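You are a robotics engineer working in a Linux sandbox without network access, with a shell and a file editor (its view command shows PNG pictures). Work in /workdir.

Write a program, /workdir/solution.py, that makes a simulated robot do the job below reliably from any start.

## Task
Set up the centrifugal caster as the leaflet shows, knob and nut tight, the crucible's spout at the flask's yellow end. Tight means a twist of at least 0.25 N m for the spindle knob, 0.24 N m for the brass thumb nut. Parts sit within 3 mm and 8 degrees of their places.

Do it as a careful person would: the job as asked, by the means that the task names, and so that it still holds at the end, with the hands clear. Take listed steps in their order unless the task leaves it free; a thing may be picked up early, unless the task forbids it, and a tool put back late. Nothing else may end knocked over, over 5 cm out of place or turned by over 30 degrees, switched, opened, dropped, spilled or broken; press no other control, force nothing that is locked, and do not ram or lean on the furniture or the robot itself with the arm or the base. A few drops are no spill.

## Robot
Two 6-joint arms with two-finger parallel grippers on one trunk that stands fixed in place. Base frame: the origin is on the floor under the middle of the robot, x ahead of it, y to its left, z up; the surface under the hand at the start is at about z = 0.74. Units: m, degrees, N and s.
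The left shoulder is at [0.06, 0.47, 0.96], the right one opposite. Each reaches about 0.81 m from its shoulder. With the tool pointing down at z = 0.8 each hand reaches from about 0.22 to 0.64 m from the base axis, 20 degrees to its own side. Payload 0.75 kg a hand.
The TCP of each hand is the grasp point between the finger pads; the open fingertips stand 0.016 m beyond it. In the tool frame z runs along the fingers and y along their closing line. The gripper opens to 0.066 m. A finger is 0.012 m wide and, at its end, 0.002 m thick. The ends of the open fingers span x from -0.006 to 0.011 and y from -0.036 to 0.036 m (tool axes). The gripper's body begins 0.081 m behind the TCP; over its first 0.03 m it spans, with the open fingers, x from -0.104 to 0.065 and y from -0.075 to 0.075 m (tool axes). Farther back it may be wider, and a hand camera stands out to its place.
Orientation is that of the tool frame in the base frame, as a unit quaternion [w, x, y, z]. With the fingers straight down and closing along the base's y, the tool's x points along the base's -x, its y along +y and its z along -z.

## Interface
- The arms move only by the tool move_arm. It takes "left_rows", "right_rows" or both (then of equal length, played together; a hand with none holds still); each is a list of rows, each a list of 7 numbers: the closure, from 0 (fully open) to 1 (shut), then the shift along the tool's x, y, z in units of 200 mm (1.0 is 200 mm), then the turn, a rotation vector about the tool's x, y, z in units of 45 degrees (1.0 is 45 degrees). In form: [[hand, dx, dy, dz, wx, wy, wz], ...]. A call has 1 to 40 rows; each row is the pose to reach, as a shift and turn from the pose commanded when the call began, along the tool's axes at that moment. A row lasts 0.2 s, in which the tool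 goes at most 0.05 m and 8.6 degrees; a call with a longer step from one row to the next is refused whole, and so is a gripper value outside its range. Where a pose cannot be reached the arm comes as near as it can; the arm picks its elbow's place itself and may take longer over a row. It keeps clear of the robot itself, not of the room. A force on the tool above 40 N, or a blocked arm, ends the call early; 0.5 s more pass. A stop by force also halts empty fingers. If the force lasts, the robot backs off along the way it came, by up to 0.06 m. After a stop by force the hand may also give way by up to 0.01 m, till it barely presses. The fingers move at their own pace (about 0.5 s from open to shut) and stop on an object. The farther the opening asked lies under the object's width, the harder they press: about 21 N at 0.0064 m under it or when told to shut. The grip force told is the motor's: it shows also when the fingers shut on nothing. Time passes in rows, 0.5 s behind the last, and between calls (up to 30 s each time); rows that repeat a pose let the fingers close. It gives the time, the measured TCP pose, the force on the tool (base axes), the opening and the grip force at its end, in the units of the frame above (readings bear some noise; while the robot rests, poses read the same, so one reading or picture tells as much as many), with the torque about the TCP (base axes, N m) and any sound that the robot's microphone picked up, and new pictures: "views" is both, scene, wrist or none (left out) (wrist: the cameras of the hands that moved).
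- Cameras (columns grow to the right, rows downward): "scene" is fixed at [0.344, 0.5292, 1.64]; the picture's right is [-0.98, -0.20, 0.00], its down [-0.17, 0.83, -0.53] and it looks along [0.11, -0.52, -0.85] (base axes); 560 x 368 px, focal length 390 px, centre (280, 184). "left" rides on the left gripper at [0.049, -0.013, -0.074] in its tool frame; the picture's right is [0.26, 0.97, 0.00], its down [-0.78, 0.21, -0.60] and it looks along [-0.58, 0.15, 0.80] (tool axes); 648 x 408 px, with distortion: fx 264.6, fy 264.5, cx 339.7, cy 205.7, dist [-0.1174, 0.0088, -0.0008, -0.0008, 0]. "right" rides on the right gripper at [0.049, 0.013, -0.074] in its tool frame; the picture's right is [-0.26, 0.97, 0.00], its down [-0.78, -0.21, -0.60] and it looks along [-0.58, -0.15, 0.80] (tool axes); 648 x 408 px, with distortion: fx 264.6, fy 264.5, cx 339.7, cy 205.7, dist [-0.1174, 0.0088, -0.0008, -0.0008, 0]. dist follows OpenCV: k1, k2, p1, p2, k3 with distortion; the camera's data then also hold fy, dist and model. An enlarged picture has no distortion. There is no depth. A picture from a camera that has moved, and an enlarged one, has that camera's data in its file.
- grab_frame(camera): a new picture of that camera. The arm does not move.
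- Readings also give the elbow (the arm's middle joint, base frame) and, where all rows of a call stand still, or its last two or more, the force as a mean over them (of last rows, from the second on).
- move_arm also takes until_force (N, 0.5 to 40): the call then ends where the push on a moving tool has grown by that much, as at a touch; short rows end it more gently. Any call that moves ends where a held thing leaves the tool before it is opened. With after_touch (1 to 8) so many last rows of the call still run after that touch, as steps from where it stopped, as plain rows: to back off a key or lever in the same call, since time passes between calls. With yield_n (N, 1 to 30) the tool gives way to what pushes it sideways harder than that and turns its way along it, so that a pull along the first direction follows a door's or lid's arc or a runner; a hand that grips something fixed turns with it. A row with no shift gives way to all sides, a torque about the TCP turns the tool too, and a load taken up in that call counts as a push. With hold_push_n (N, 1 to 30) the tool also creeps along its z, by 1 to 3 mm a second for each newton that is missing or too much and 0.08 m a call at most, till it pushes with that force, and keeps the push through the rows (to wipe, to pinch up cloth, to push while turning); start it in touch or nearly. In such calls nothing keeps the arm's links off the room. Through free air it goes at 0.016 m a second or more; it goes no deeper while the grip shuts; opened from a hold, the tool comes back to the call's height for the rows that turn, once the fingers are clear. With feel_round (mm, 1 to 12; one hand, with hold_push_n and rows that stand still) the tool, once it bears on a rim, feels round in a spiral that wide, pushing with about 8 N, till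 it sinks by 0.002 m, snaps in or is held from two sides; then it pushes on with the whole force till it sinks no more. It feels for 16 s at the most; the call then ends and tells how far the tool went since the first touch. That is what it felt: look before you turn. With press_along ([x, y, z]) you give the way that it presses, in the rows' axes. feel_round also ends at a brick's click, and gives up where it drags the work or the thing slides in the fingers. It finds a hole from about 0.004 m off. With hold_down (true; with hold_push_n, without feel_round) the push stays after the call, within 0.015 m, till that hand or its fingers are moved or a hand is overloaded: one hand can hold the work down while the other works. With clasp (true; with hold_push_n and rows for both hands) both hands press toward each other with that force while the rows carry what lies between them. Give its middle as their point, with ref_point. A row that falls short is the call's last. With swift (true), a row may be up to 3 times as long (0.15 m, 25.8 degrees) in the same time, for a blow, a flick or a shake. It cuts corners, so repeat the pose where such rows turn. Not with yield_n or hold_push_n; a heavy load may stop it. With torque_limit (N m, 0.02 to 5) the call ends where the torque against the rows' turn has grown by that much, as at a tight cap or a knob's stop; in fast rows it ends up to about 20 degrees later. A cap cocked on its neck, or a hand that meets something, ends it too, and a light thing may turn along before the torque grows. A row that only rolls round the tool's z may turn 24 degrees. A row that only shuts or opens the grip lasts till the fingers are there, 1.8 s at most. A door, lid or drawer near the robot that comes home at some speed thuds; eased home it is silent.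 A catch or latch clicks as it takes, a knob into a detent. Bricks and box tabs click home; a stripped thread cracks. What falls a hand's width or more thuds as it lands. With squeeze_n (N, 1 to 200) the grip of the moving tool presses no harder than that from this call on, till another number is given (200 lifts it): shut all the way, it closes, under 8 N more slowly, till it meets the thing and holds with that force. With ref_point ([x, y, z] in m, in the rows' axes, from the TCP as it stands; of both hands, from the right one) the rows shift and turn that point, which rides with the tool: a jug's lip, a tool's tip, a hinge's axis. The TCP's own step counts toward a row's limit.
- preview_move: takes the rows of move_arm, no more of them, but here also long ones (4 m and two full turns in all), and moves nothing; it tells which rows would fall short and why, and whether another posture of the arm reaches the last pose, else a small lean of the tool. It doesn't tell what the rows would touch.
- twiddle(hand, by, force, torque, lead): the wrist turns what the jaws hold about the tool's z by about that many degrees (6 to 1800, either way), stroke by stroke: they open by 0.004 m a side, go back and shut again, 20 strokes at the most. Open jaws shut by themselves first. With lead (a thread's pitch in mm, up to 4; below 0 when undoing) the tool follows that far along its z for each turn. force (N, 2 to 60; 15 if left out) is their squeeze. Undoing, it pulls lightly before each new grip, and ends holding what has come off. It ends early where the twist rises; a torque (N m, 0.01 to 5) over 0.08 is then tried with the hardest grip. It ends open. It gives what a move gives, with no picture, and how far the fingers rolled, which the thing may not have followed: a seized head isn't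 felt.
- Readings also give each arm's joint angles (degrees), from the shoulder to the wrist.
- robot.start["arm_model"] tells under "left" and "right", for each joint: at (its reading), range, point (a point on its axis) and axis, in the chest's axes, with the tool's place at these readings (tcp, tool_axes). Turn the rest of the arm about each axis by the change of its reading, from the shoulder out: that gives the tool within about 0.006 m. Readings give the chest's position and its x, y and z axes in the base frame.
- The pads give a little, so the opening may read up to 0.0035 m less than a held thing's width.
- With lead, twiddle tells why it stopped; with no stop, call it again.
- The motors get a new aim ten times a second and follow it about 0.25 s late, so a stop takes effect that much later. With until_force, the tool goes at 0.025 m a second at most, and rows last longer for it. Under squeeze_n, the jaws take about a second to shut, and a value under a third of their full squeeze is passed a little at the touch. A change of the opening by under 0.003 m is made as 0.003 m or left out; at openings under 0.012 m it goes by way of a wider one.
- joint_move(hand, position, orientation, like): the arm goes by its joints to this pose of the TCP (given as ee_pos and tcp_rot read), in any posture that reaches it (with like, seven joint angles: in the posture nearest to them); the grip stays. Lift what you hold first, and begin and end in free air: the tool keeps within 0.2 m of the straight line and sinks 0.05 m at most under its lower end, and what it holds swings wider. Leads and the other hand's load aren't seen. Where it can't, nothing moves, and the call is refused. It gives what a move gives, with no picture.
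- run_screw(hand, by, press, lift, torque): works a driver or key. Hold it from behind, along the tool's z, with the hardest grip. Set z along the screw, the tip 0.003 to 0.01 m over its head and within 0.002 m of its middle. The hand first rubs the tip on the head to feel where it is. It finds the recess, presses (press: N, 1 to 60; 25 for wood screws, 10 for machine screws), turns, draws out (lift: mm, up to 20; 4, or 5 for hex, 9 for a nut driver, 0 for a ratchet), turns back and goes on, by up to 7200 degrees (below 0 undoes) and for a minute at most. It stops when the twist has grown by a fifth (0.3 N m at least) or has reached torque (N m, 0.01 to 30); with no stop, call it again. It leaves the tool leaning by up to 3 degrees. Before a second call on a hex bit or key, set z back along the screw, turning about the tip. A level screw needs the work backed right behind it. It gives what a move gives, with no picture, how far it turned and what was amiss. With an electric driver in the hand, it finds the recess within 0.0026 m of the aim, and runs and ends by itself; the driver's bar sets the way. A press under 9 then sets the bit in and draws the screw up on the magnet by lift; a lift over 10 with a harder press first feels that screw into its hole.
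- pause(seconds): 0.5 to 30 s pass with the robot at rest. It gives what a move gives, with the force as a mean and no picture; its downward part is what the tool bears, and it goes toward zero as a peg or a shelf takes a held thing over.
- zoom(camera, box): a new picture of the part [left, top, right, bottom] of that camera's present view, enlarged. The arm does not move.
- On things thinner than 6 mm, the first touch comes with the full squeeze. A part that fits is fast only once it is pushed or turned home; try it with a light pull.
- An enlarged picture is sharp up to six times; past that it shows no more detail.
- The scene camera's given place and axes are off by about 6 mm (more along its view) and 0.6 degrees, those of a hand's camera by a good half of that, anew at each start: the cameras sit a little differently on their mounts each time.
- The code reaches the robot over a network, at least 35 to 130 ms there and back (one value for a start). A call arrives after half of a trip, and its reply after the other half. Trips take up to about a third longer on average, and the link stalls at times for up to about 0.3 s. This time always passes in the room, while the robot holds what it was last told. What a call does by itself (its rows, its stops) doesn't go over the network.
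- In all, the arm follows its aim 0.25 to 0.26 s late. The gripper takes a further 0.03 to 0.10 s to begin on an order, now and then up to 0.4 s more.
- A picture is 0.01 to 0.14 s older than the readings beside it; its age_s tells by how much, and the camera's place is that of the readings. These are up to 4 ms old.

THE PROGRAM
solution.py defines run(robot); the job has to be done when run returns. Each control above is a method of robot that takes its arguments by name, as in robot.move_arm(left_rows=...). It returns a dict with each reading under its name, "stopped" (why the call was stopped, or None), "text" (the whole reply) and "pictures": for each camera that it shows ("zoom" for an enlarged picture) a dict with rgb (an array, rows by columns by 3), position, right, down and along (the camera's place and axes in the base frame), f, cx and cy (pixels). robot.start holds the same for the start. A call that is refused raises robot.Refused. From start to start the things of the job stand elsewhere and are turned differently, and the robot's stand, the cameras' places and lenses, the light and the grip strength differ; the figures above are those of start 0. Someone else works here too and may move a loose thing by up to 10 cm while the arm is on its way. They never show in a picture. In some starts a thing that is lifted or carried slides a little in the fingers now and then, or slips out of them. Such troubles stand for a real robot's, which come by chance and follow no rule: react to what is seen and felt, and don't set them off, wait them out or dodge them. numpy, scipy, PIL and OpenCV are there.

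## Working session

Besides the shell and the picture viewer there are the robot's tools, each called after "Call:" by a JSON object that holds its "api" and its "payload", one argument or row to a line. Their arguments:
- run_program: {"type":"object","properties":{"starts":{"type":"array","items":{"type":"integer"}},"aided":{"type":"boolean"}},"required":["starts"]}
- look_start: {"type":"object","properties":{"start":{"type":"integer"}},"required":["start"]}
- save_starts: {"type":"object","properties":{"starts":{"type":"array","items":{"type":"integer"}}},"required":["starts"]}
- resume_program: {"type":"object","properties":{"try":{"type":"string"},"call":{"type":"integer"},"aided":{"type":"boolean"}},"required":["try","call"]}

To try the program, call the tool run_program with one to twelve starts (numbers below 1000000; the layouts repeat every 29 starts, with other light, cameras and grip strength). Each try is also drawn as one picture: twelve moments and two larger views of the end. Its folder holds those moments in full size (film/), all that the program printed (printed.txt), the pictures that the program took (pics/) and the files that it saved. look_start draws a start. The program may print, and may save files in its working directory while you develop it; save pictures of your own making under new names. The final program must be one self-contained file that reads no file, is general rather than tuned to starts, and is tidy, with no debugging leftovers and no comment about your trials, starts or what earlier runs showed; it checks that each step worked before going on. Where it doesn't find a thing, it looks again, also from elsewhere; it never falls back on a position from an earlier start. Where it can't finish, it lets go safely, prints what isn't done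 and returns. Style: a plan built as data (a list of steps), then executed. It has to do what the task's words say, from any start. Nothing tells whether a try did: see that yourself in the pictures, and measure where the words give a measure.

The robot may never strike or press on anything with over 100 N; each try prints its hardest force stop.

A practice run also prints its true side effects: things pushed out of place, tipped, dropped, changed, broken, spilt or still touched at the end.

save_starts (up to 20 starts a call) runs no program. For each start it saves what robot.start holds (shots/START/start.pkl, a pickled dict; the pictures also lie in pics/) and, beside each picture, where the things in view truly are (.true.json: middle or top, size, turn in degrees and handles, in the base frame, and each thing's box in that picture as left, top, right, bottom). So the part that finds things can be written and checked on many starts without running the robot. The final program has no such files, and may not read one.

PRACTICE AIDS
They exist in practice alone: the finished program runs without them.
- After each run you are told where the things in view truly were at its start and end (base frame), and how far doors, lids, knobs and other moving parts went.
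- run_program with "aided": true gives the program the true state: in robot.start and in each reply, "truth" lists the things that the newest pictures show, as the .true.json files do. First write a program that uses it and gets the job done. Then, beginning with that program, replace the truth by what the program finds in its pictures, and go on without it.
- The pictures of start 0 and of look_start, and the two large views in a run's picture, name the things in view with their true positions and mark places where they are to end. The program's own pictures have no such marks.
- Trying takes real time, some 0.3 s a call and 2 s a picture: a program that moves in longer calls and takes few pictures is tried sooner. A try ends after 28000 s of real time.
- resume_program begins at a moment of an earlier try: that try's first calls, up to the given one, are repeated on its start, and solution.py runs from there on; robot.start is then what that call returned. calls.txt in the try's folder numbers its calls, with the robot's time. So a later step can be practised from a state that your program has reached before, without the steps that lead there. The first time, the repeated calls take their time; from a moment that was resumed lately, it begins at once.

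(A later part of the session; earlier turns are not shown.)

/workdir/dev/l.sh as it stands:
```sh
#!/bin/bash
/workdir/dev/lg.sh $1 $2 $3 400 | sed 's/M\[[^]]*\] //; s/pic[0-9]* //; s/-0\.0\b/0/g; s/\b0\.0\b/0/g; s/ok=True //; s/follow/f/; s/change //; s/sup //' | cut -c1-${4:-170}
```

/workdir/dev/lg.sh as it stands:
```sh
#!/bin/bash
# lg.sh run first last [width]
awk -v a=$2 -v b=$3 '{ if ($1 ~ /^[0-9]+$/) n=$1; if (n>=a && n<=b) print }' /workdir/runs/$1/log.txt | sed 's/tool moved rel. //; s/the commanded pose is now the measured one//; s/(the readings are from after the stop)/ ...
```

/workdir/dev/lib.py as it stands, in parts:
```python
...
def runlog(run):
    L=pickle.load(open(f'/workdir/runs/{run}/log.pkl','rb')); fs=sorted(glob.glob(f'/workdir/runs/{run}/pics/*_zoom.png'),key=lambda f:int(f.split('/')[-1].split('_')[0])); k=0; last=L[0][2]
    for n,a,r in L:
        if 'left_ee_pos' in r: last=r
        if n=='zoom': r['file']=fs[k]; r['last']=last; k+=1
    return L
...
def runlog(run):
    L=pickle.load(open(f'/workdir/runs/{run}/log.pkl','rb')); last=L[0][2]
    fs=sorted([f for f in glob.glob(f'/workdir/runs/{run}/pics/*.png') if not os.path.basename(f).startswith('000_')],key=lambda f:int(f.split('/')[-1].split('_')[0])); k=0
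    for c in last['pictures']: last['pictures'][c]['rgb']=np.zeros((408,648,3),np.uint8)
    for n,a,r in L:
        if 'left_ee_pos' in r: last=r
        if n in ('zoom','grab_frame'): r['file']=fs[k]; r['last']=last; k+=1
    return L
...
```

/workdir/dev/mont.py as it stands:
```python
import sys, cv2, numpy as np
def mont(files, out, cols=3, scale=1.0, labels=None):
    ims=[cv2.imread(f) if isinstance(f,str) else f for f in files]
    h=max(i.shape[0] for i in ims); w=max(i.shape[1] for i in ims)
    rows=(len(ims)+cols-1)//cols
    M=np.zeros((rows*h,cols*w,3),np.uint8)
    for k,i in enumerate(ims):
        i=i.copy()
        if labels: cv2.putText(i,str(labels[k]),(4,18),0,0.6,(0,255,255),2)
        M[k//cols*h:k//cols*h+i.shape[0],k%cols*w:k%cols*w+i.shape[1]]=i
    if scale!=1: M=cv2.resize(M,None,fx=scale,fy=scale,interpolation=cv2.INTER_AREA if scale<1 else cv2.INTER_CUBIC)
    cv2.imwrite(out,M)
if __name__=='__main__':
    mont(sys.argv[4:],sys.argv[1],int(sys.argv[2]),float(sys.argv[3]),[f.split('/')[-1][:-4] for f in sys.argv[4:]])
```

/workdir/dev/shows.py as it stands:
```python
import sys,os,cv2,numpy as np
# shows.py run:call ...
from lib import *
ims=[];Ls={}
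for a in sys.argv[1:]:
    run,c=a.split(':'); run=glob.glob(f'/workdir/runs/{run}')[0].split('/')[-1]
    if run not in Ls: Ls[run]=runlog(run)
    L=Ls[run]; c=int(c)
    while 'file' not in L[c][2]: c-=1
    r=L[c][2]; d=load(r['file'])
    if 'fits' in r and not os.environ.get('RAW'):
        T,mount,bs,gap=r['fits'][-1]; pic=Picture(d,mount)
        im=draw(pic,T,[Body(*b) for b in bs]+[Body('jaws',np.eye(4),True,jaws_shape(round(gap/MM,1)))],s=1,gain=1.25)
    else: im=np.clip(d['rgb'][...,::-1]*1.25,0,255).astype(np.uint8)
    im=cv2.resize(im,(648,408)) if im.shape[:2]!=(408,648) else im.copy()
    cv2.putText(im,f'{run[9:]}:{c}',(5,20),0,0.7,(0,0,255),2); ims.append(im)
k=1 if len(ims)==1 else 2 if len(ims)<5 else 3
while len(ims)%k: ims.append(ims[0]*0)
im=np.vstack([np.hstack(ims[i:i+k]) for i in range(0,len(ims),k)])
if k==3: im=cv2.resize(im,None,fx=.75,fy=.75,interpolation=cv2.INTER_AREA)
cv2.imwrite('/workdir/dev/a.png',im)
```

Call:
{"api": "run_program", "payload": {
  "starts": [125,87,135,132,121,122],
  "aided": true
}}

```text
start 125: the program ran to its end; ended at 274 s after 175 calls; force stops 0; side effects: none; picture: runs/051_start125/film.png
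truly, at the start (base frame, m): caster arm middle [0.385, -0.09, 0.773], turned -91.0 degrees; spindle collar middle [0.442, 0.2, 0.745], turned 88.0 degrees; large counterweight middle [0.334, 0.13, 0.746], turned -3.0 degrees; large counterweight middle [0.517, 0.161, 0.746], turned 109.0 degrees; small counterweight middle [0.657, 0.131, 0.746], turned -144.0 degrees; crucible carriage middle [0.673, -0.116, 0.748], turned 134.0 degrees; crucible middle [0.485, -0.287, 0.758], turned 111.0 degrees; flask cradle middle [0.375, -0.339, 0.752], turned -66.0 degrees; plaster flask middle [0.613, -0.287, 0.771], turned -56.0 degrees; spindle knob middle [0.488, 0.286, 0.75], turned -10.0 degrees; brass thumb nut middle [0.402, 0.252, 0.747], turned -104.0 degrees; pink wax ring middle [0.4, -0.465, 0.765], turned 0.0 degrees
truly, at the end (base frame, m): caster arm middle [0.555, -0.011, 0.835], turned -90.0 degrees; spindle collar middle [0.442, 0.2, 0.745], turned 88.0 degrees; large counterweight middle [0.334, 0.13, 0.746], turned -3.0 degrees; large counterweight middle [0.553, 0.219, 0.746], turned 96.0 degrees; small counterweight middle [0.591, 0.291, 0.746], turned 162.0 degrees; crucible carriage middle [0.475, -0.132, 0.748], turned 29.0 degrees; crucible middle [0.485, -0.287, 0.758], turned 111.0 degrees; flask cradle middle [0.375, -0.339, 0.752], turned -66.0 degrees; plaster flask middle [0.613, -0.287, 0.771], turned -56.0 degrees; spindle knob middle [0.488, 0.286, 0.75], turned -10.0 degrees; brass thumb nut middle [0.402, 0.252, 0.747], turned -104.0 degrees; pink wax ring middle [0.4, -0.465, 0.765], turned 0.0 degrees; green wax ring middle [0.4, -0.515, 0.764], turned 0.0 degrees; pink wax ring middle [0.45, -0.465, 0.765], turned 0.0 degrees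; blue wax ring middle [0.45, -0.515, 0.764], turned 0.0 degrees; pink wax ring middle [0.5, -0.465, 0.765], turned 0.0 degrees
[103] make room for arm: the right arm stopped: stopped in row 14 (right hand): the held thing left the tool; the c
steps 4/4 calls 175 real 377

start 87: the program ran to its end; ended at 169 s after 99 calls; force stops 0; side effects: none; picture: runs/051_start87/film.png
truly, at the start (base frame, m): caster arm middle [0.359, 0.116, 0.773], turned -87.0 degrees; spindle collar middle [0.604, 0.298, 0.745], turned -92.0 degrees; large counterweight middle [0.46, 0.178, 0.746], turned 74.0 degrees; large counterweight middle [0.675, 0.251, 0.746], turned 68.0 degrees; small counterweight middle [0.518, 0.269, 0.746], turned 152.0 degrees; crucible carriage middle [0.37, -0.235, 0.748], turned 160.0 degrees; crucible middle [0.459, -0.217, 0.758], turned 124.0 degrees; flask cradle middle [0.518, -0.312, 0.752], turned 103.0 degrees; plaster flask middle [0.684, -0.201, 0.771], turned -126.0 degrees; spindle knob middle [0.515, 0.348, 0.75], turned 70.0 degrees; brass thumb nut middle [0.446, 0.288, 0.747], turned -137.0 degrees; pink wax ring middle [0.4, -0.415, 0.765], turned 0.0 degrees; green wax ring middle [0.4, -0.465, 0.764], turned 0.0 degrees; flask rest middle [0.685, -0.2, 0.746], turned -126.0 degrees; green wax ring middle [0.55, -0.415, 0.764], turned 0.0 degrees
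truly, at the end (base frame, m): caster arm middle [0.555, 0.039, 0.835], turned -89.0 degrees; spindle collar middle [0.604, 0.298, 0.745], turned -92.0 degrees; large counterweight middle [0.46, 0.178, 0.746], turned 74.0 degrees; large counterweight middle [0.675, 0.251, 0.746], turned 68.0 degrees; small counterweight middle [0.518, 0.269, 0.746], turned 152.0 degrees; crucible carriage middle [0.37, -0.235, 0.748], turned 160.0 degrees; crucible middle [0.459, -0.217, 0.758], turned 124.0 degrees; flask cradle middle [0.518, -0.312, 0.752], turned 103.0 degrees; plaster flask middle [0.684, -0.201, 0.771], turned -126.0 degrees; spindle knob middle [0.515, 0.348, 0.75], turned 70.0 degrees; brass thumb nut middle [0.446, 0.288, 0.747], turned -137.0 degrees; pink wax ring middle [0.4, -0.415, 0.765], turned 0.0 degrees; green wax ring middle [0.4, -0.465, 0.764], turned 0.0 degrees; pink wax ring middle [0.4, -0.515, 0.765], turned 0.0 degrees; pink wax ring middle [0.45, -0.415, 0.765], turned 0.0 degrees; blue wax ring middle [0.45, -0.465, 0.764], turned 0.0 degrees
steps 4/4 calls 99 real 252

start 135: the program ran to its end; ended at 233 s after 139 calls; force stops 0; side effects: none; picture: runs/051_start135/film.png
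truly, at the start (base frame, m): caster arm middle [0.408, 0.019, 0.773], turned -81.0 degrees; spindle collar middle [0.484, 0.253, 0.745], turned 133.0 degrees; large counterweight middle [0.384, 0.24, 0.746], turned -146.0 degrees; large counterweight middle [0.512, 0.169, 0.746], turned 156.0 degrees; small counterweight middle [0.647, 0.158, 0.746], turned 137.0 degrees; crucible carriage middle [0.508, -0.121, 0.748], turned -113.0 degrees; crucible middle [0.452, -0.308, 0.758], turned 177.0 degrees; flask cradle middle [0.652, -0.296, 0.752], turned 170.0 degrees; plaster flask middle [0.529, -0.223, 0.771], turned -78.0 degrees; spindle knob middle [0.613, 0.281, 0.75], turned -91.0 degrees; brass thumb nut middle [0.46, 0.32, 0.747], turned -85.0 degrees; flask rest middle [0.529, -0.222, 0.746], turned -78.0 degrees; pink wax ring middle [0.45, -0.465, 0.765], turned 0.0 degrees
truly, at the end (base frame, m): caster arm middle [0.605, -0.011, 0.835], turned -90.0 degrees; spindle collar middle [0.484, 0.253, 0.745], turned 133.0 degrees; large counterweight middle [0.384, 0.24, 0.746], turned -146.0 degrees; large counterweight middle [0.512, 0.169, 0.746], turned 156.0 degrees; small counterweight middle [0.655, 0.216, 0.746], turned 122.0 degrees; crucible carriage middle [0.431, -0.233, 0.748], turned 180.0 degrees; crucible middle [0.452, -0.308, 0.758], turned 177.0 degrees; flask cradle middle [0.652, -0.296, 0.752], turned 170.0 degrees; plaster flask middle [0.529, -0.223, 0.771], turned -78.0 degrees; spindle knob middle [0.613, 0.281, 0.75], turned -91.0 degrees; brass thumb nut middle [0.46, 0.32, 0.747], turned -85.0 degrees; pink wax ring middle [0.45, -0.465, 0.765], turned 0.0 degrees; green wax ring middle [0.45, -0.515, 0.764], turned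 0.0 degrees; pink wax ring middle [0.45, -0.565, 0.765], turned 0.0 degrees; pink wax ring middle [0.5, -0.465, 0.765], turned 0.0 degrees; blue wax ring middle [0.5, -0.515, 0.764], turned 0.0 degrees
steps 4/4 calls 139 real 324

start 132: the program ran to its end; ended at 459 s after 313 calls; force stops 0; side effects: none; picture: runs/051_start132/film.png
truly, at the start (base frame, m): caster arm middle [0.29, -0.199, 0.773], turned 105.0 degrees; spindle collar middle [0.531, 0.119, 0.745], turned -87.0 degrees; large counterweight middle [0.316, 0.074, 0.746], turned -69.0 degrees; large counterweight middle [0.471, 0.045, 0.746], turned -53.0 degrees; small counterweight middle [0.587, -0.056, 0.746], turned 130.0 degrees; crucible carriage middle [0.255, -0.436, 0.748], turned -4.0 degrees; crucible middle [0.381, -0.468, 0.758], turned 6.0 degrees; flask cradle middle [0.475, -0.282, 0.752], turned -7.0 degrees; plaster flask middle [0.518, -0.384, 0.771], turned -93.0 degrees; spindle knob middle [0.328, 0.163, 0.75], turned -147.0 degrees; brass thumb nut middle [0.241, 0.168, 0.747], turned -4.0 degrees; flask rest middle [0.518, -0.383, 0.746], turned -93.0 degrees; pink wax ring middle [0.4, -0.565, 0.765], turned 0.0 degrees; pink wax ring middle [0.35, -0.565, 0.765], turned 0.0 degrees; green wax ring middle [0.45, -0.565, 0.764], turned 0.0 degrees; pink wax ring middle [0.3, -0.565, 0.765], turned 0.0 degrees
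truly, at the end (base frame, m): caster arm middle [0.29, -0.199, 0.773], turned 105.0 degrees; spindle collar middle [0.357, 0.232, 0.756], turned 90.0 degrees; large counterweight middle [0.316, 0.074, 0.746], turned -69.0 degrees; large counterweight middle [0.471, 0.045, 0.746], turned -53.0 degrees; small counterweight middle [0.587, -0.056, 0.746], turned 130.0 degrees; crucible carriage middle [0.255, -0.436, 0.748], turned -4.0 degrees; crucible middle [0.381, -0.468, 0.758], turned 6.0 degrees; flask cradle middle [0.475, -0.282, 0.752], turned -7.0 degrees; plaster flask middle [0.518, -0.384, 0.771], turned -93.0 degrees; spindle knob middle [0.374, 0.182, 0.75], turned -146.0 degrees; brass thumb nut middle [0.412, 0.236, 0.747], turned -135.0 degrees; flask rest middle [0.518, -0.383, 0.746], turned -93.0 degrees; green wax ring middle [0.5, -0.565, 0.764], turned 0.0 degrees; green wax ring middle [0.45, -0.565, 0.764], turned 0.0 degrees; blue wax ring middle [0.5, -0.615, 0.764], turned 0.0 degrees; pink wax ring middle [0.4, -0.565, 0.765], turned 0.0 degrees
[120] knocked nut [[0.415, 0.231, 0.747] y47.0 t180 z[0.74, 0.754]]
[128] tip nut on its head
[156] tip nut on its rim
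[182] upright nut true [[0.412, 0.236, 0.747] y-135.0 t0 z[0.74, 0.754]]
[201] knocked collar [[0.357, 0.232, 0.756] y90.0 t90 z[0.735, 0.777]]
[313] NOT SEEN collar
calls 313 real 665

start 121: the program ran to its end; ended at 346 s after 246 calls; force stops 0; side effects: none; picture: runs/051_start121/film.png
truly, at the start (base frame, m): caster arm middle [0.251, 0.035, 0.773], turned -90.0 degrees; spindle collar middle [0.306, 0.031, 0.745], turned 171.0 degrees; large counterweight middle [0.575, 0.109, 0.746], turned -151.0 degrees; large counterweight middle [0.368, 0.175, 0.746], turned -145.0 degrees; small counterweight middle [0.335, 0.255, 0.746], turned 27.0 degrees; crucible carriage middle [0.312, -0.291, 0.748], turned 105.0 degrees; crucible middle [0.343, -0.185, 0.758], turned -149.0 degrees; flask cradle middle [0.579, -0.086, 0.752], turned -56.0 degrees; plaster flask middle [0.48, -0.307, 0.771], turned -52.0 degrees; spindle knob middle [0.466, 0.292, 0.75], turned -169.0 degrees; brass thumb nut middle [0.253, 0.283, 0.747], turned 53.0 degrees; flask rest middle [0.479, -0.307, 0.746], turned -52.0 degrees; pink wax ring middle [0.35, -0.465, 0.765], turned 0.0 degrees; pink wax ring middle [0.3, -0.465, 0.765], turned 0.0 degrees; pink wax ring middle [0.4, -0.465, 0.765], turned 0.0 degrees; green wax ring middle [0.45, -0.465, 0.764], turned 0.0 degrees
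truly, at the end (base frame, m): caster arm middle [0.251, 0.035, 0.773], turned -90.0 degrees; spindle collar middle [0.306, 0.031, 0.745], turned 171.0 degrees; large counterweight middle [0.575, 0.109, 0.746], turned -151.0 degrees; large counterweight middle [0.368, 0.175, 0.746], turned -145.0 degrees; crucible carriage middle [0.312, -0.291, 0.748], turned 105.0 degrees; crucible middle [0.343, -0.185, 0.758], turned -149.0 degrees; flask cradle middle [0.579, -0.086, 0.752], turned -56.0 degrees; plaster flask middle [0.48, -0.307, 0.771], turned -52.0 degrees; spindle knob middle [0.45, 0.334, 0.761], turned -92.0 degrees; pink wax ring middle [0.3, -0.465, 0.765], turned 0.0 degrees; pink wax ring middle [0.35, -0.465, 0.765], turned 0.0 degrees; green wax ring middle [0.3, -0.515, 0.764], turned 0.0 degrees; blue wax ring middle [0.35, -0.515, 0.764], turned 0.0 degrees; pink wax ring middle [0.4, -0.465, 0.765], turned 0.0 degrees; pink wax ring middle [0.3, -0.565, 0.765], turned 0.0 degrees; blue wax ring middle [0.4, -0.515, 0.764], turned 0.0 degrees
[152] knock knob failed: the left hand was held up
[196] tip knob on its rim
[200] the knob on its rim is not where it was
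[242] tip knob on its rim
[246] the knob on its rim is not where it was
calls 246 real 568

start 122: the program ran to its end; ended at 311 s after 154 calls; force stops 0; side effects: none; picture: runs/051_start122/film.png
truly, at the start (base frame, m): caster arm middle [0.586, 0.163, 0.773], turned 105.0 degrees; spindle collar middle [0.383, 0.288, 0.745], turned -11.0 degrees; large counterweight middle [0.274, 0.334, 0.746], turned 65.0 degrees; large counterweight middle [0.532, 0.386, 0.746], turned 99.0 degrees; small counterweight middle [0.334, 0.108, 0.746], turned 14.0 degrees; crucible carriage middle [0.368, -0.093, 0.748], turned 131.0 degrees; crucible middle [0.35, -0.248, 0.758], turned 176.0 degrees; flask cradle middle [0.564, -0.137, 0.752], turned -9.0 degrees; plaster flask middle [0.457, -0.203, 0.771], turned -116.0 degrees; spindle knob middle [0.413, 0.375, 0.75], turned -168.0 degrees; brass thumb nut middle [0.444, 0.302, 0.747], turned 14.0 degrees; flask rest middle [0.457, -0.202, 0.746], turned -116.0 degrees; pink wax ring middle [0.35, -0.415, 0.765], turned 0.0 degrees; pink wax ring middle [0.3, -0.415, 0.765], turned 0.0 degrees; pink wax ring middle [0.4, -0.415, 0.765], turned 0.0 degrees; green wax ring middle [0.45, -0.415, 0.764], turned 0.0 degrees
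truly, at the end (base frame, m): caster arm middle [0.586, 0.163, 0.773], turned 105.0 degrees; spindle collar middle [0.383, 0.288, 0.745], turned -11.0 degrees; large counterweight middle [0.299, 0.148, 0.752], turned 163.0 degrees; large counterweight middle [0.532, 0.386, 0.746], turned 99.0 degrees; small counterweight middle [0.336, 0.168, 0.746], turned 164.0 degrees; crucible carriage middle [0.368, -0.093, 0.748], turned 131.0 degrees; crucible middle [0.35, -0.248, 0.758], turned 176.0 degrees; flask cradle middle [0.564, -0.137, 0.752], turned -9.0 degrees; plaster flask middle [0.457, -0.203, 0.771], turned -116.0 degrees; spindle knob middle [0.413, 0.375, 0.75], turned -168.0 degrees; brass thumb nut middle [0.444, 0.302, 0.747], turned 14.0 degrees; pink wax ring middle [0.3, -0.415, 0.765], turned 0.0 degrees; green wax ring middle [0.3, -0.465, 0.764], turned 0.0 degrees; pink wax ring middle [0.35, -0.415, 0.765], turned 0.0 degrees; blue wax ring middle [0.35, -0.465, 0.764], turned 0.0 degrees; pink wax ring middle [0.3, -0.515, 0.765], turned 0.0 degrees
[62] knocked small weight [[0.367, 0.21, 0.76] y-90.0 t90 z[0.732, 0.788]]
[69] tip small weight on its rim
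[97] upright small weight true [[0.336, 0.168, 0.746] y165.0 t0 z[0.74, 0.752]]
[114] knocked large weight [[0.345, 0.242, 0.765] y-90.0 t90 z[0.728, 0.802]] [[0.532, 0.386, 0.746] y99.0 t0 z[0.74, 0.752]]
[128] tip large weight on its rim
[154] upright large weight true [[0.299, 0.148, 0.752] y163.0 t15 z[0.737, 0.767]] [[0.532, 0.386, 0.746] y99.0 t0 z[0.74, 0.752]]
calls 154 real 436
```

```bash
cd /workdir; for r in 051_start125 051_start87 051_start135; do echo $r; grep -A1 " rub " runs/$r/log.txt | grep -v "^--" | sed 's/M\[[^]]*\] //; s/pic[0-9]* //' | cut -c1-150; done; grep -n "FOUND\|knock\|TAKE" runs/051_start121/log.txt | cut -c1-200; grep -n "FOUND" runs/051_start122/log.txt | tail -8| cut -c1-200;  grep -n "FOUND" runs/051_start132/log.txt | tail -9| cut -c1-200; dev/l.sh 051_start132 200 212; dev/l.sh 051_start121 148 153;  dev/l.sh 051_start121 194 201
```

```text
051_start125
  150 r rub 3.5 (1.1 1.0 6.4)->(0.4 0.8 -4.2) tilt 1.4 F(-1.4 -1.2 -5.6) gap 39.9/26.3
  151 r held arm sup 0.88/324 change (-2.6 -0.4 -1.8)(2.0 -7.7 -1.6) at (541.8 -13.1 839.3) tilt 9.5 true [[0.548, -0.014, 0.87] y-106.0 t10 z[0.811, 
  154 r rub 4.5 (4.4 4.1 13.6)->(1.3 0.5 -5.3) tilt 0.8 F(-2.4 -0.2 -6.5) gap 39.9/25.8
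  155 r held arm sup 0.87/358 change (-1.1 -0.1 0.4)(0.2 -1.9 0.1) at (540.8 -14.4 835.3) tilt 2.7 true [[0.549, -0.013, 0.869] y-107.0 t3 z[0.829, 0.
  156 r rub 3.5 (-0.1 0.1 -0.0)->(1.3 1.3 -4.2) tilt 3.4 F(0.2 -0.7 -5.6) gap 39.9/26.6
  157 r held arm sup 0.88/360 change (0.0 -0.0 0.0)(-0.0 0.1 0.1) at (542.3 -13.3 831.4) tilt 3.3 true [[0.55, -0.012, 0.865] y-107.0 t3 z[0.824, 0.90
  164 r rub 3.5 (0.0 0.9 3.1)->(-0.0 0.5 -4.5) tilt 3.8 F(7.0 4.3 -4.1) gap 39.9/26.3
  165 r held arm sup 0.85/382 change (-0.1 -0.0 -0.0)(0.3 -0.2 -0.2) at (541.2 -14.0 807.1) tilt 4.2 true [[0.554, -0.012, 0.838] y-90.0 t4 z[0.798, 0
051_start87
  69 l rub 3.5 (-4.8 -2.3 7.9)->(0.7 -0.8 -3.0) tilt 4.0 F(-4.2 2.5 -3.4) gap 40.0/32.8
  70 l held arm sup 0.93/449 change (-0.9 0.1 -2.0)(-0.1 5.1 0.1) at (551.2 50.8 839.8) tilt 3.3 true [[0.564, 0.04, 0.872] y-74.0 t3 z[0.833, 0.911]]
  73 l rub 4.5 (-3.5 -4.0 8.1)->(1.5 -0.8 -2.1) tilt 2.0 F(-1.9 0.7 -4.8) gap 40.0/32.7
  74 l held arm sup 0.94/444 change (-1.4 0.0 -2.3)(-0.1 5.7 -0.0) at (551.1 52.3 840.5) tilt 4.4 true [[0.565, 0.04, 0.872] y-74.0 t4 z[0.827, 0.918]
  77 l rub 3.0 (-4.3 -1.0 6.3)->(1.9 -1.2 -2.1) tilt 2.9 F(2.4 -3.0 -5.5) gap 40.0/33.5
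  78 l held arm sup 0.86/431 change (-1.3 0.0 -1.4)(-0.1 4.2 0.1) at (552.3 49.9 840.1) tilt 2.9 true [[0.565, 0.038, 0.873] y-74.0 t3 z[0.833, 0.912]
  81 l rub 6.0 (-5.9 -4.1 6.4)->(-4.8 -1.3 -9.8) tilt 2.4 F(-4.3 0.6 -5.5) gap 40.0/33.1
  82 l held arm sup 0.91/426 change (0.0 -0.1 0.1)(0.1 0.1 -0.2) at (546.1 51.7 830.2) tilt 2.2 true [[0.559, 0.042, 0.864] y-74.0 t3 z[0.825, 0.903]]
  89 l rub 3.5 (-0.6 -0.9 5.4)->(0.5 0.2 -4.6) tilt 3.4 F(0.4 -1.5 -5.7) gap 40.0/33.5
  90 l held arm sup 0.92/286 change (0.3 0.0 -0.4)(0.1 0.0 -0.1) at (545.3 49.8 806.9) tilt 3.3 true [[0.554, 0.04, 0.838] y-90.0 t3 z[0.799, 0.877]]
051_start135
  111 r rub 3.5 (-4.6 4.7 4.3)->(1.1 0.7 -5.4) tilt 1.6 F(2.6 2.2 -5.0) gap 39.9/31.4
  112 r held arm sup 0.88/259 change (-7.2 -0.8 -4.3)(2.8 -19.3 -1.8) at (619.7 13.3 843.6) tilt 20.9 true [[0.602, -0.021, 0.87] y-106.0 t21 z[0.78, 
  115 r rub 4.5 (-4.9 3.9 0.1)->(-4.2 3.8 -11.3) tilt 8.9 F(-9.6 -4.3 -5.7) gap 39.9/31.3
  116 r held arm sup 0.84/366 change (-0.0 -0.0 0.1)(0.1 -0.1 0.0) at (612.8 13.2 831.6) tilt 9.0 true [[0.597, -0.014, 0.863] y-105.0 t9 z[0.808, 0.9
  123 r rub 3.5 (-5.3 0.9 2.9)->(-5.2 3.5 2.5) tilt 14.7 F(-6.9 -5.5 2.7) gap 39.9/31.6
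  124 r held arm sup 0.88/352 change (0.6 0.0 -1.7)(-0.2 0.8 0.2) at (613.0 15.0 816.4) tilt 14.1 true [[0.6, -0.014, 0.845] y-89.0 t14 z[0.788, 0.901
  127 r rub 4.5 (-6.3 0.6 5.3)->(-5.8 3.5 0.8) tilt 14.5 F(-25.2 -16.0 -0.7) gap 39.9/30.9
  128 r held arm sup 0.86/375 change (0.8 -0.1 -3.3)(0.6 0.9 -0.4) at (613.1 13.5 815.7) tilt 14.6 true [[0.599, -0.014, 0.844] y-90.0 t14 z[0.787, 0.
4:  6 FOUND base () sup 0.80/500 at (453.0 11.7 736.9) yaw -91 tilt 1 true 
6:  9 FOUND base () sup 0.74/500 at (454.3 13.6 736.0) yaw 89 tilt 2 true 
10:  15 FOUND base () sup 0.80/500 at (463.3 3.6 740.6) yaw 95 tilt 4 true 
15:  20 FOUND large weight () sup 0.98/184 at (369.7 174.2 741.0) yaw -2 tilt 0 true [[0.575, 0.109, 0.746] y-151.0 t0 z[0.74, 0.752]] [[0.368, 0.175, 0.746] y-145.0 t0 z[0.74, 0.752]]
16:  21 FOUND large weight () sup 0.99/188 at (578.2 108.3 739.5) yaw 6 tilt 0 true [[0.575, 0.109, 0.746] y-151.0 t0 z[0.74, 0.752]] [[0.368, 0.175, 0.746] y-145.0 t0 z[0.74, 0.752]]
17:  23 FOUND small weight () sup 0.97/188 at (336.7 254.3 740.9) yaw -1 tilt 0 true [[0.335, 0.255, 0.746] y27.0 t0 z[0.74, 0.752]]
18:  25 FOUND nut () sup 0.93/136 at (254.5 281.2 743.3) yaw 23 tilt 1 true [[0.253, 0.283, 0.747] y53.0 t0 z[0.74, 0.754]]
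20:  28 FOUND carriage () sup 0.94/500 at (313.0 -288.9 741.8) yaw 105 tilt 1 true [[0.312, -0.291, 0.748] y105.0 t0 z[0.74, 0.756]]
21:  30 FOUND arm () sup 0.66/500 at (253.4 49.4 737.5) yaw -90 tilt 1 true [[0.251, 0.035, 0.773] y-90.0 t0 z[0.74, 0.806]]
22:  31 FOUND knob () sup 0.96/189 at (469.0 292.0 739.9) yaw 11 tilt 0 true [[0.466, 0.292, 0.75] y-169.0 t0 z[0.74, 0.76]]
23:  33 FOUND collar () sup 0.83/111 at (308.4 30.0 740.8) yaw 0 tilt 0 true [[0.306, 0.031, 0.745] y171.0 t0 z[0.74, 0.75]]
26:  37 FOUND cradle () sup 0.92/380 at (581.0 -87.6 740.0) yaw 124 tilt 0 true [[0.579, -0.086, 0.752] y-56.0 t0 z[0.74, 0.765]]
30:  42 FOUND crucible () sup 0.78/249 at (351.8 -183.1 739.2) yaw -149 tilt 1 true [[0.343, -0.185, 0.758] y-149.0 t0 z[0.74, 0.776]]
33:  46 FOUND flask () sup 0.90/353 at (477.7 -306.3 749.3) yaw 38 tilt 4 true [[0.48, -0.307, 0.771] y-52.0 t90 z[0.745, 0.797]]
37:tipping up the knock knob 22 0
38:TAKE knock knob 22 0 l cost 2.6 w41 lean 48 cant 0 slant 0 at (468.9 292.0 740.0) to (440.0 325.0 759.2)
41:  53 l pic36 knock knob 22 0 ok=True sup 0.99/152 tool moved rel. (-1.2 -0.4 0.5)(-0.5 0.5 0.4)
43:  55 l pic37 knock knob 22 0 ok=True sup 0.93/197 tool moved rel. (0.1 0.1 0.3)(-0.1 0.1 0.0)
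45:  57 l pic38 knock knob 22 0 ok=True sup 0.92/208 tool moved rel. (0.0 -0.1 -0.1)(0.0 0.0 0.1)
49:  61 l pic39 held knock knob 22 0 sup 0.91/210 change (-0.2 -0.0 0.0)(-0.0 -0.2 -0.1) at (468.7 290.9 759.8) tilt 0.5 true 
78:  144 FOUND knob on its rim () sup 0.78/104 at (453.0 329.6 745.4) yaw 178 tilt 10 true [[0.45, 0.331, 0.761] y-92.0 t90 z[0.732, 0.791]]
79:tipping up the knock knob 202 90
80:TAKE knock knob 202 90 l cost 3.1 w41 lean -12 cant -0 slant 0 at (456.2 334.8 740.0) to (440.0 300.0 746.5)
84:  149 l pic101 knock knob 202 90 ok=True sup 0.89/235 tool moved rel. (0.4 -4.2 -1.6)(8.2 1.8 0.2)
86:  151 l pic102 knock knob 202 90 ok=True sup 0.92/213 tool moved rel. (5.8 5.4 6.6)(9.2 -4.4 -0.1)
103:  195 FOUND knob on its rim () sup 0.73/193 at (451.8 334.5 743.7) yaw 178 tilt 5 true [[0.45, 0.334, 0.761] y-92.0 t90 z[0.731, 0.791]]
105:TAKE knob on its rim l cost 1.4 w41 lean 32 cant 0 slant 0 at (451.6 335.0 740.0) to (440.0 300.0 749.2)
120:  240 FOUND knob on its rim () sup 0.79/114 at (452.0 334.2 744.2) yaw 178 tilt 5 true [[0.45, 0.334, 0.761] y-92.0 t90 z[0.731, 0.791]]
122:TAKE knob on its rim l cost 1.4 w41 lean 32 cant 0 slant 0 at (451.8 334.8 740.0) to (440.0 300.0 749.2)
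28:  38 FOUND large weight () sup 0.96/188 at (532.1 374.8 739.2) yaw -3 tilt 0 true [[0.274, 0.334, 0.746] y65.0 t0 z[0.74, 0.752]] [[0.532, 0.386, 0.746] y99.0 t0 z[0.74, 0.752]]
29:  39 FOUND nut () sup 0.93/136 at (443.9 290.3 739.8) yaw 14 tilt 1 true [[0.444, 0.302, 0.747] y14.0 t0 z[0.74, 0.754]]
59:  69 FOUND small weight on its rim () sup 0.82/190 at (367.3 197.8 741.0) yaw -0 tilt 1 true [[0.367, 0.21, 0.76] y-90.0 t90 z[0.732, 0.788]]
84:  95 FOUND small weight () sup 0.98/190 at (335.4 156.1 739.8) yaw -4 tilt 0 true [[0.336, 0.168, 0.746] y165.0 t0 z[0.74, 0.752]]
109:  118 FOUND large weight () sup 0.98/130 at (532.0 374.3 741.5) yaw 7 tilt 0 true [[0.345, 0.242, 0.765] y-90.0 t90 z[0.728, 0.802]] [[0.532, 0.386, 0.746] y99.0 t0 z[0.74, 0.752]]
110:  119 FOUND large weight on its rim () sup 0.84/101 at (345.0 230.0 740.9) yaw -0 tilt 0 true [[0.345, 0.242, 0.765] y-90.0 t90 z[0.728, 0.802]] [[0.532, 0.386, 0.746] y99.0 t0 z[0.74, 0.752]]
114:  128 FOUND large weight on its rim () sup 0.91/190 at (344.1 230.2 739.5) yaw -0 tilt 2 true [[0.345, 0.242, 0.765] y-90.0 t90 z[0.728, 0.802]] [[0.532, 0.386, 0.746] y99.0 t0 z[0.74, 0.752]]
138:  154 FOUND large weight (True,) sup 0.99/156 at (299.2 136.4 746.7) yaw 2 tilt 16 true [[0.299, 0.148, 0.752] y163.0 t15 z[0.737, 0.767]] [[0.532, 0.386, 0.746] y99.0 t0 z[0.74, 0.752]]
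25:  33 FOUND small weight () sup 0.97/190 at (594.6 -60.0 740.7) yaw -2 tilt 0 true [[0.587, -0.056, 0.746] y130.0 t0 z[0.74, 0.752]]
29:  38 FOUND carriage () sup 0.92/460 at (261.7 -438.7 742.5) yaw -5 tilt 0 true [[0.255, -0.436, 0.748] y-4.0 t0 z[0.74, 0.756]]
30:  39 FOUND crucible () sup 0.76/244 at (380.8 -477.5 738.1) yaw 5 tilt 3 true [[0.381, -0.468, 0.758] y6.0 t0 z[0.74, 0.776]]
35:  46 FOUND flask () sup 0.88/410 at (526.1 -387.2 746.8) yaw -2 tilt 2 true [[0.518, -0.384, 0.771] y-93.0 t90 z[0.745, 0.797]]
66:  84 FOUND nut on its rim () sup 0.73/164 at (259.3 157.1 736.8) yaw 162 tilt 3 true [[0.25, 0.165, 0.755] y72.0 t90 z[0.733, 0.777]]
112:  126 FOUND nut () sup 0.67/131 at (421.8 225.5 735.1) yaw -12 tilt 1 true [[0.415, 0.231, 0.747] y47.0 t180 z[0.74, 0.754]]
113:  128 FOUND nut on its head () sup 0.81/173 at (421.7 225.3 739.1) yaw 2 tilt 0 true [[0.415, 0.231, 0.747] y47.0 t180 z[0.74, 0.754]]
139:  155 FOUND nut on its rim () sup 0.85/154 at (410.3 223.9 741.1) yaw 0 tilt 0 true [[0.405, 0.229, 0.756] y-89.0 t90 z[0.734, 0.777]]
164:  180 FOUND nut () sup 0.88/136 at (418.1 230.3 738.8) yaw 16 tilt 1 true [[0.412, 0.236, 0.747] y-135.0 t0 z[0.74, 0.754]]
  200 l grip 42 F(2.8 -0.8 -1.6) gap 42.4/0.1
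  201 l f 5 to (409.3 228.5 799.1) miss (-0.6 -1.9 -1.4)(-0.1 0 -0.2) F(-2.6 0.9 0.6) gap 42.4/0.1
== LOST collar: call 201 t=325.6
== RECOVER: call 201 t=325.6
  202 l grip 54 F(-0.1 0.2 0) gap 54.4/0.1
  203 l grip 66 F(0.5 0.3 -0.9) gap 65.9/0
  204 l f 17 to (290.0 220.0 1020.0) miss (-0.4 -0.3 0.3)(-0.2 -0.1 -0.2) F(0 -0.4 0.1) gap 65.9/0
  206 l base 0.75/405 (0.2 -0.1 0.3)(0 0 0)
  210 l f 9 to (220.0 330.0 1020.0) miss (-1.1 -1.0 0.4)(0 -0.2 -0.2) F(-0.2 -1.4 -1.4) gap 65.9/0
  148 l f 37 to (450.7 335.0 828.5) miss (0.1 -0.7 1.1)(-0.1 -0.2 -0.2) F(-2.0 1.9 -1.2) gap 59.2/0.1
  149 l knock knob 202 90 0.89/235 (0.4 -4.2 -1.6)(8.2 1.8 0.2)
  150 l f 4 to (451.3 345.8 793.1) miss (1.8 -1.3 0.2)(0.1 -0.4 -0.1) F(-0.4 -0.9 -0.2) gap 59.2/0.1
  151 l knock knob 202 90 0.92/213 (5.8 5.4 6.6)(9.2 -4.4 -0.1)
   STOPPED (not really) out of reach
  152 l f 3 to (443.2 335.0 768.6) miss (5.4 5.4 13.2)(6.4 -3.1 -1.3) F(1.8 -0.6 3.4) gap 59.2/0.1
== RECOVER: call 152 t=212.3
  153 l grip 66 F(-0.7 -0.5 3.4) gap 66.0/0.1
  195 FOUND knob on its rim () 0.73/193 at (451.8 334.5 743.7) yaw 178 tilt 5 true [[0.45, 0.334, 0.761] y-92.0 t90 z[0.731, 0.791]]
tipping up the knob on its rim
TAKE knob on its rim l cost 1.4 w41 lean 32 cant 0 slant 0 at (451.6 335.0 740.0) to (440.0 300.0 749.2)
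  197 l grip 59 F(2.2 -0.9 0.3) gap 59.2/0.1
  199 l f 40 to (454.0 335.0 829.7) miss (-0.3 0.1 -1.2)(0.2 0.1 0) F(6.9 -2.1 -1.0) gap 59.2/0.1
  200 l knob on its rim ok=False 0.43/209 (0 0 0)(0 0 0)
== LOST knob: call 200 t=278.4
== RECOVER: call 200 t=278.4
  201 l grip 66 F(2.4 0.6 0.8) gap 66.0/0
```

```bash
cd /workdir/dev; python3 - <<'E'
from lib import *
for run,a,b in (('051_start132',201,235),('051_start121',60,110)):
    L=runlog(run); print(run,[(k,L[k][0][0]) for k in range(a,b) if 'file' in L[k][2]])
E
```

```text
051_start132 [(205, 'g'), (206, 'z'), (207, 'z'), (208, 'z'), (209, 'z'), (211, 'g'), (212, 'z'), (213, 'z'), (215, 'g'), (216, 'z'), (217, 'z'), (218, 'z'), (220, 'g'), (221, 'z'), (222, 'z'), (223, 'z'), (225, 'g'), (226, 'z'), (227, 'z'), (228, 'z'), (229, 'z'), (230, 'z'), (231, 'z'), (233, 'g'), (234, 'z')]
051_start121 [(61, 'z'), (73, 'g'), (74, 'z'), (75, 'z'), (76, 'z'), (77, 'z'), (78, 'z'), (79, 'z'), (80, 'z'), (82, 'g'), (83, 'z'), (84, 'z'), (86, 'g'), (87, 'z'), (88, 'z'), (89, 'z'), (90, 'z'), (91, 'z'), (92, 'z'), (93, 'z'), (94, 'z'), (96, 'g'), (97, 'z'), (99, 'g'), (100, 'z'), (101, 'z'), (102, 'z'), (103, 'z'), (104, 'z'), (105, 'z'), (106, 'z'), (107, 'z'), (109, 'g')]
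```

```bash
cd /workdir/dev; RAW=1 python3 shows.py 051_start132:205 051_start132:207 051_start132:208 051_start132:211 051_start132:215 051_start121:144 051_start121:151 051_start121:195 051_start121:200; cp a.png b.png;  python3 shows.py 051_start121:149 051_start121:151 051_start121:195 051_start121:200; ../dev/l.sh 051_start135 117 139 190
```

```text
  117 r f 5 to (602.8 -11.8 837.5) miss (1.0 0.8 3.1)(0.2 -0.3 0.1) F(-11.5 -8.4 -6.8) gap 39.9/31.1
  118 r held arm 0.87/353 (0 0.1 -0.1)(-0.2 0 0.1) at (612.8 13.9 819.6) tilt 7.7 true [[0.597, -0.013, 0.853] y-106.0 t8 z[0.801, 0.905]]
  118 r base 0.80/203 (-0.6 -1.2 3.3)(0 -0.4 0.1)
  119 r f 8 to (604.7 -13.1 836.6) miss (1.3 0.5 2.7)(0.3 -0.3 -0.2) F(-11.0 -6.7 -6.1) gap 39.9/30.9
  120 r held arm 0.85/354 (0 0.1 0)(0 0.1 0) at (613.2 13.8 819.3) tilt 11.3 true [[0.598, -0.014, 0.849] y-98.0 t11 z[0.792, 0.907]]
  120 r base 0.74/192 (-0.5 -0.1 -0.3)(-0.1 -0.1 0.1)
  121 r f 8 to (607.1 -14.1 835.9) miss (0.9 0.8 -1.5)(0.9 0.1 -0.4) F(13.5 8.9 -2.2) gap 39.9/30.9
  122 r held arm 0.87/360 (0.2 0.1 0.1)(-0.5 0.9 0.3) at (612.8 13.9 814.3) tilt 14.4 true [[0.599, -0.014, 0.844] y-90.0 t14 z[0.785, 0.904]]
  122 r base 0.72/180 (-0.1 0 1.4)(0 -0.2 0.1)
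  123 r rub 3.5 (-5.3 0.9 2.9)->(-5.2 3.5 2.5) tilt 14.7 F(-6.9 -5.5 2.7) gap 39.9/31.6
  124 r held arm 0.88/352 (0.6 0 -1.7)(-0.2 0.8 0.2) at (613.0 15.0 816.4) tilt 14.1 true [[0.6, -0.014, 0.845] y-89.0 t14 z[0.788, 0.901]]
  124 r base 0.69/173 (-0.1 -1.0 -0.7)(-0.1 0 -0.1)
  125 r f 3 to (607.4 -12.9 835.5) miss (0.7 0.3 1.1)(0.2 0 0) F(-13.4 -10.2 -5.8) gap 39.9/31.0
  126 r held arm 0.88/355 (0.2 0 0)(-0.1 0.3 0.1) at (612.4 13.6 818.1) tilt 14.4 true [[0.6, -0.014, 0.847] y-89.0 t14 z[0.789, 0.905]]
  126 r base 0.76/172 (0.4 0.1 0.3)(0 -0.1 0)
  127 r rub 4.5 (-6.3 0.6 5.3)->(-5.8 3.5 0.8) tilt 14.5 F(-25.2 -16.0 -0.7) gap 39.9/30.9
  128 r held arm 0.86/375 (0.8 -0.1 -3.3)(0.6 0.9 -0.4) at (613.1 13.5 815.7) tilt 14.6 true [[0.599, -0.014, 0.844] y-90.0 t14 z[0.787, 0.902]]
  128 r base 0.72/171 (-0.1 0.2 0)(0 0 -0.1)
fit the arm: the arm does not go on
  129 r grip 50 F(-10.6 -6.5 0.3) gap 49.9/0.1
== RECOVER: call 129 t=214.9
  130 l grip 62 F(-2.2 0.5 -1.1) gap 62.3/0.1
  131 r grip 62 F(7.9 5.4 0.2) gap 61.9/0.1
  132 r f 6 to (616.2 -8.1 903.8) miss (0 -0.2 -5.4)(-0.3 0.3 0.2) F(10.4 6.2 0.7) gap 61.9/0.1
  133 r f 5 to (616.2 -8.3 923.5) miss (-0.8 -0.7 -6.8)(-0.4 0.4 0.2) F(12.9 8.3 0.5) gap 61.9/0.1
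  134 r base 0.81/230 (-1.0 1.3 0.1)(0 0.2 0.2)
  135 r arm 0.81/318 (-0.8 0 -0.9)(-0.2 -0.3 0.4)
  INSPECT arm miss (-0.4 0.3 0.3)(-0.4 0.2 -0.3) 0.81 true [[0.605, -0.011, 0.835] y-90.0 t0 z[0.802, 0.868]]
== DONE fit arm: call 135 t=221.2
== RECOVER: call 135 t=221.2
  136 l grip 66 F(0.1 0.3 0.2) gap 66.0/0
  137 r grip 66 F(-1.5 -2.0 -0.9) gap 65.9/0.1
  138 l f 5 to (280.0 420.0 1060.0) miss (-0.5 0 -0.8)(0 -0.1 0) F(-0.5 -0.4 -0.3) gap 66.0/0.2
  139 r f 28 to (280.0 -420.0 1060.0) miss (-2.5 -0.1 -1.1)(0.2 0.3 0.2) F(-1.0 -0.9 -2.5) gap 65.9/0.1Traceback (most recent call last):
  File "/workdir/dev/shows.py", line 13, in <module>
    im=draw(pic,T,[Body(*b) for b in bs]+[Body('jaws',np.eye(4),True,jaws_shape(round(gap/MM,1)))],s=1,gain=1.25)
                   ~~~~^^^^
  File "/workdir/src/d_fit.py", line 8, in __init__
    self.shape = shape or self.kind.shape
                          ^^^^^^^^^^^^^^^
AttributeError: 'NoneType' object has no attribute 'shape'
```

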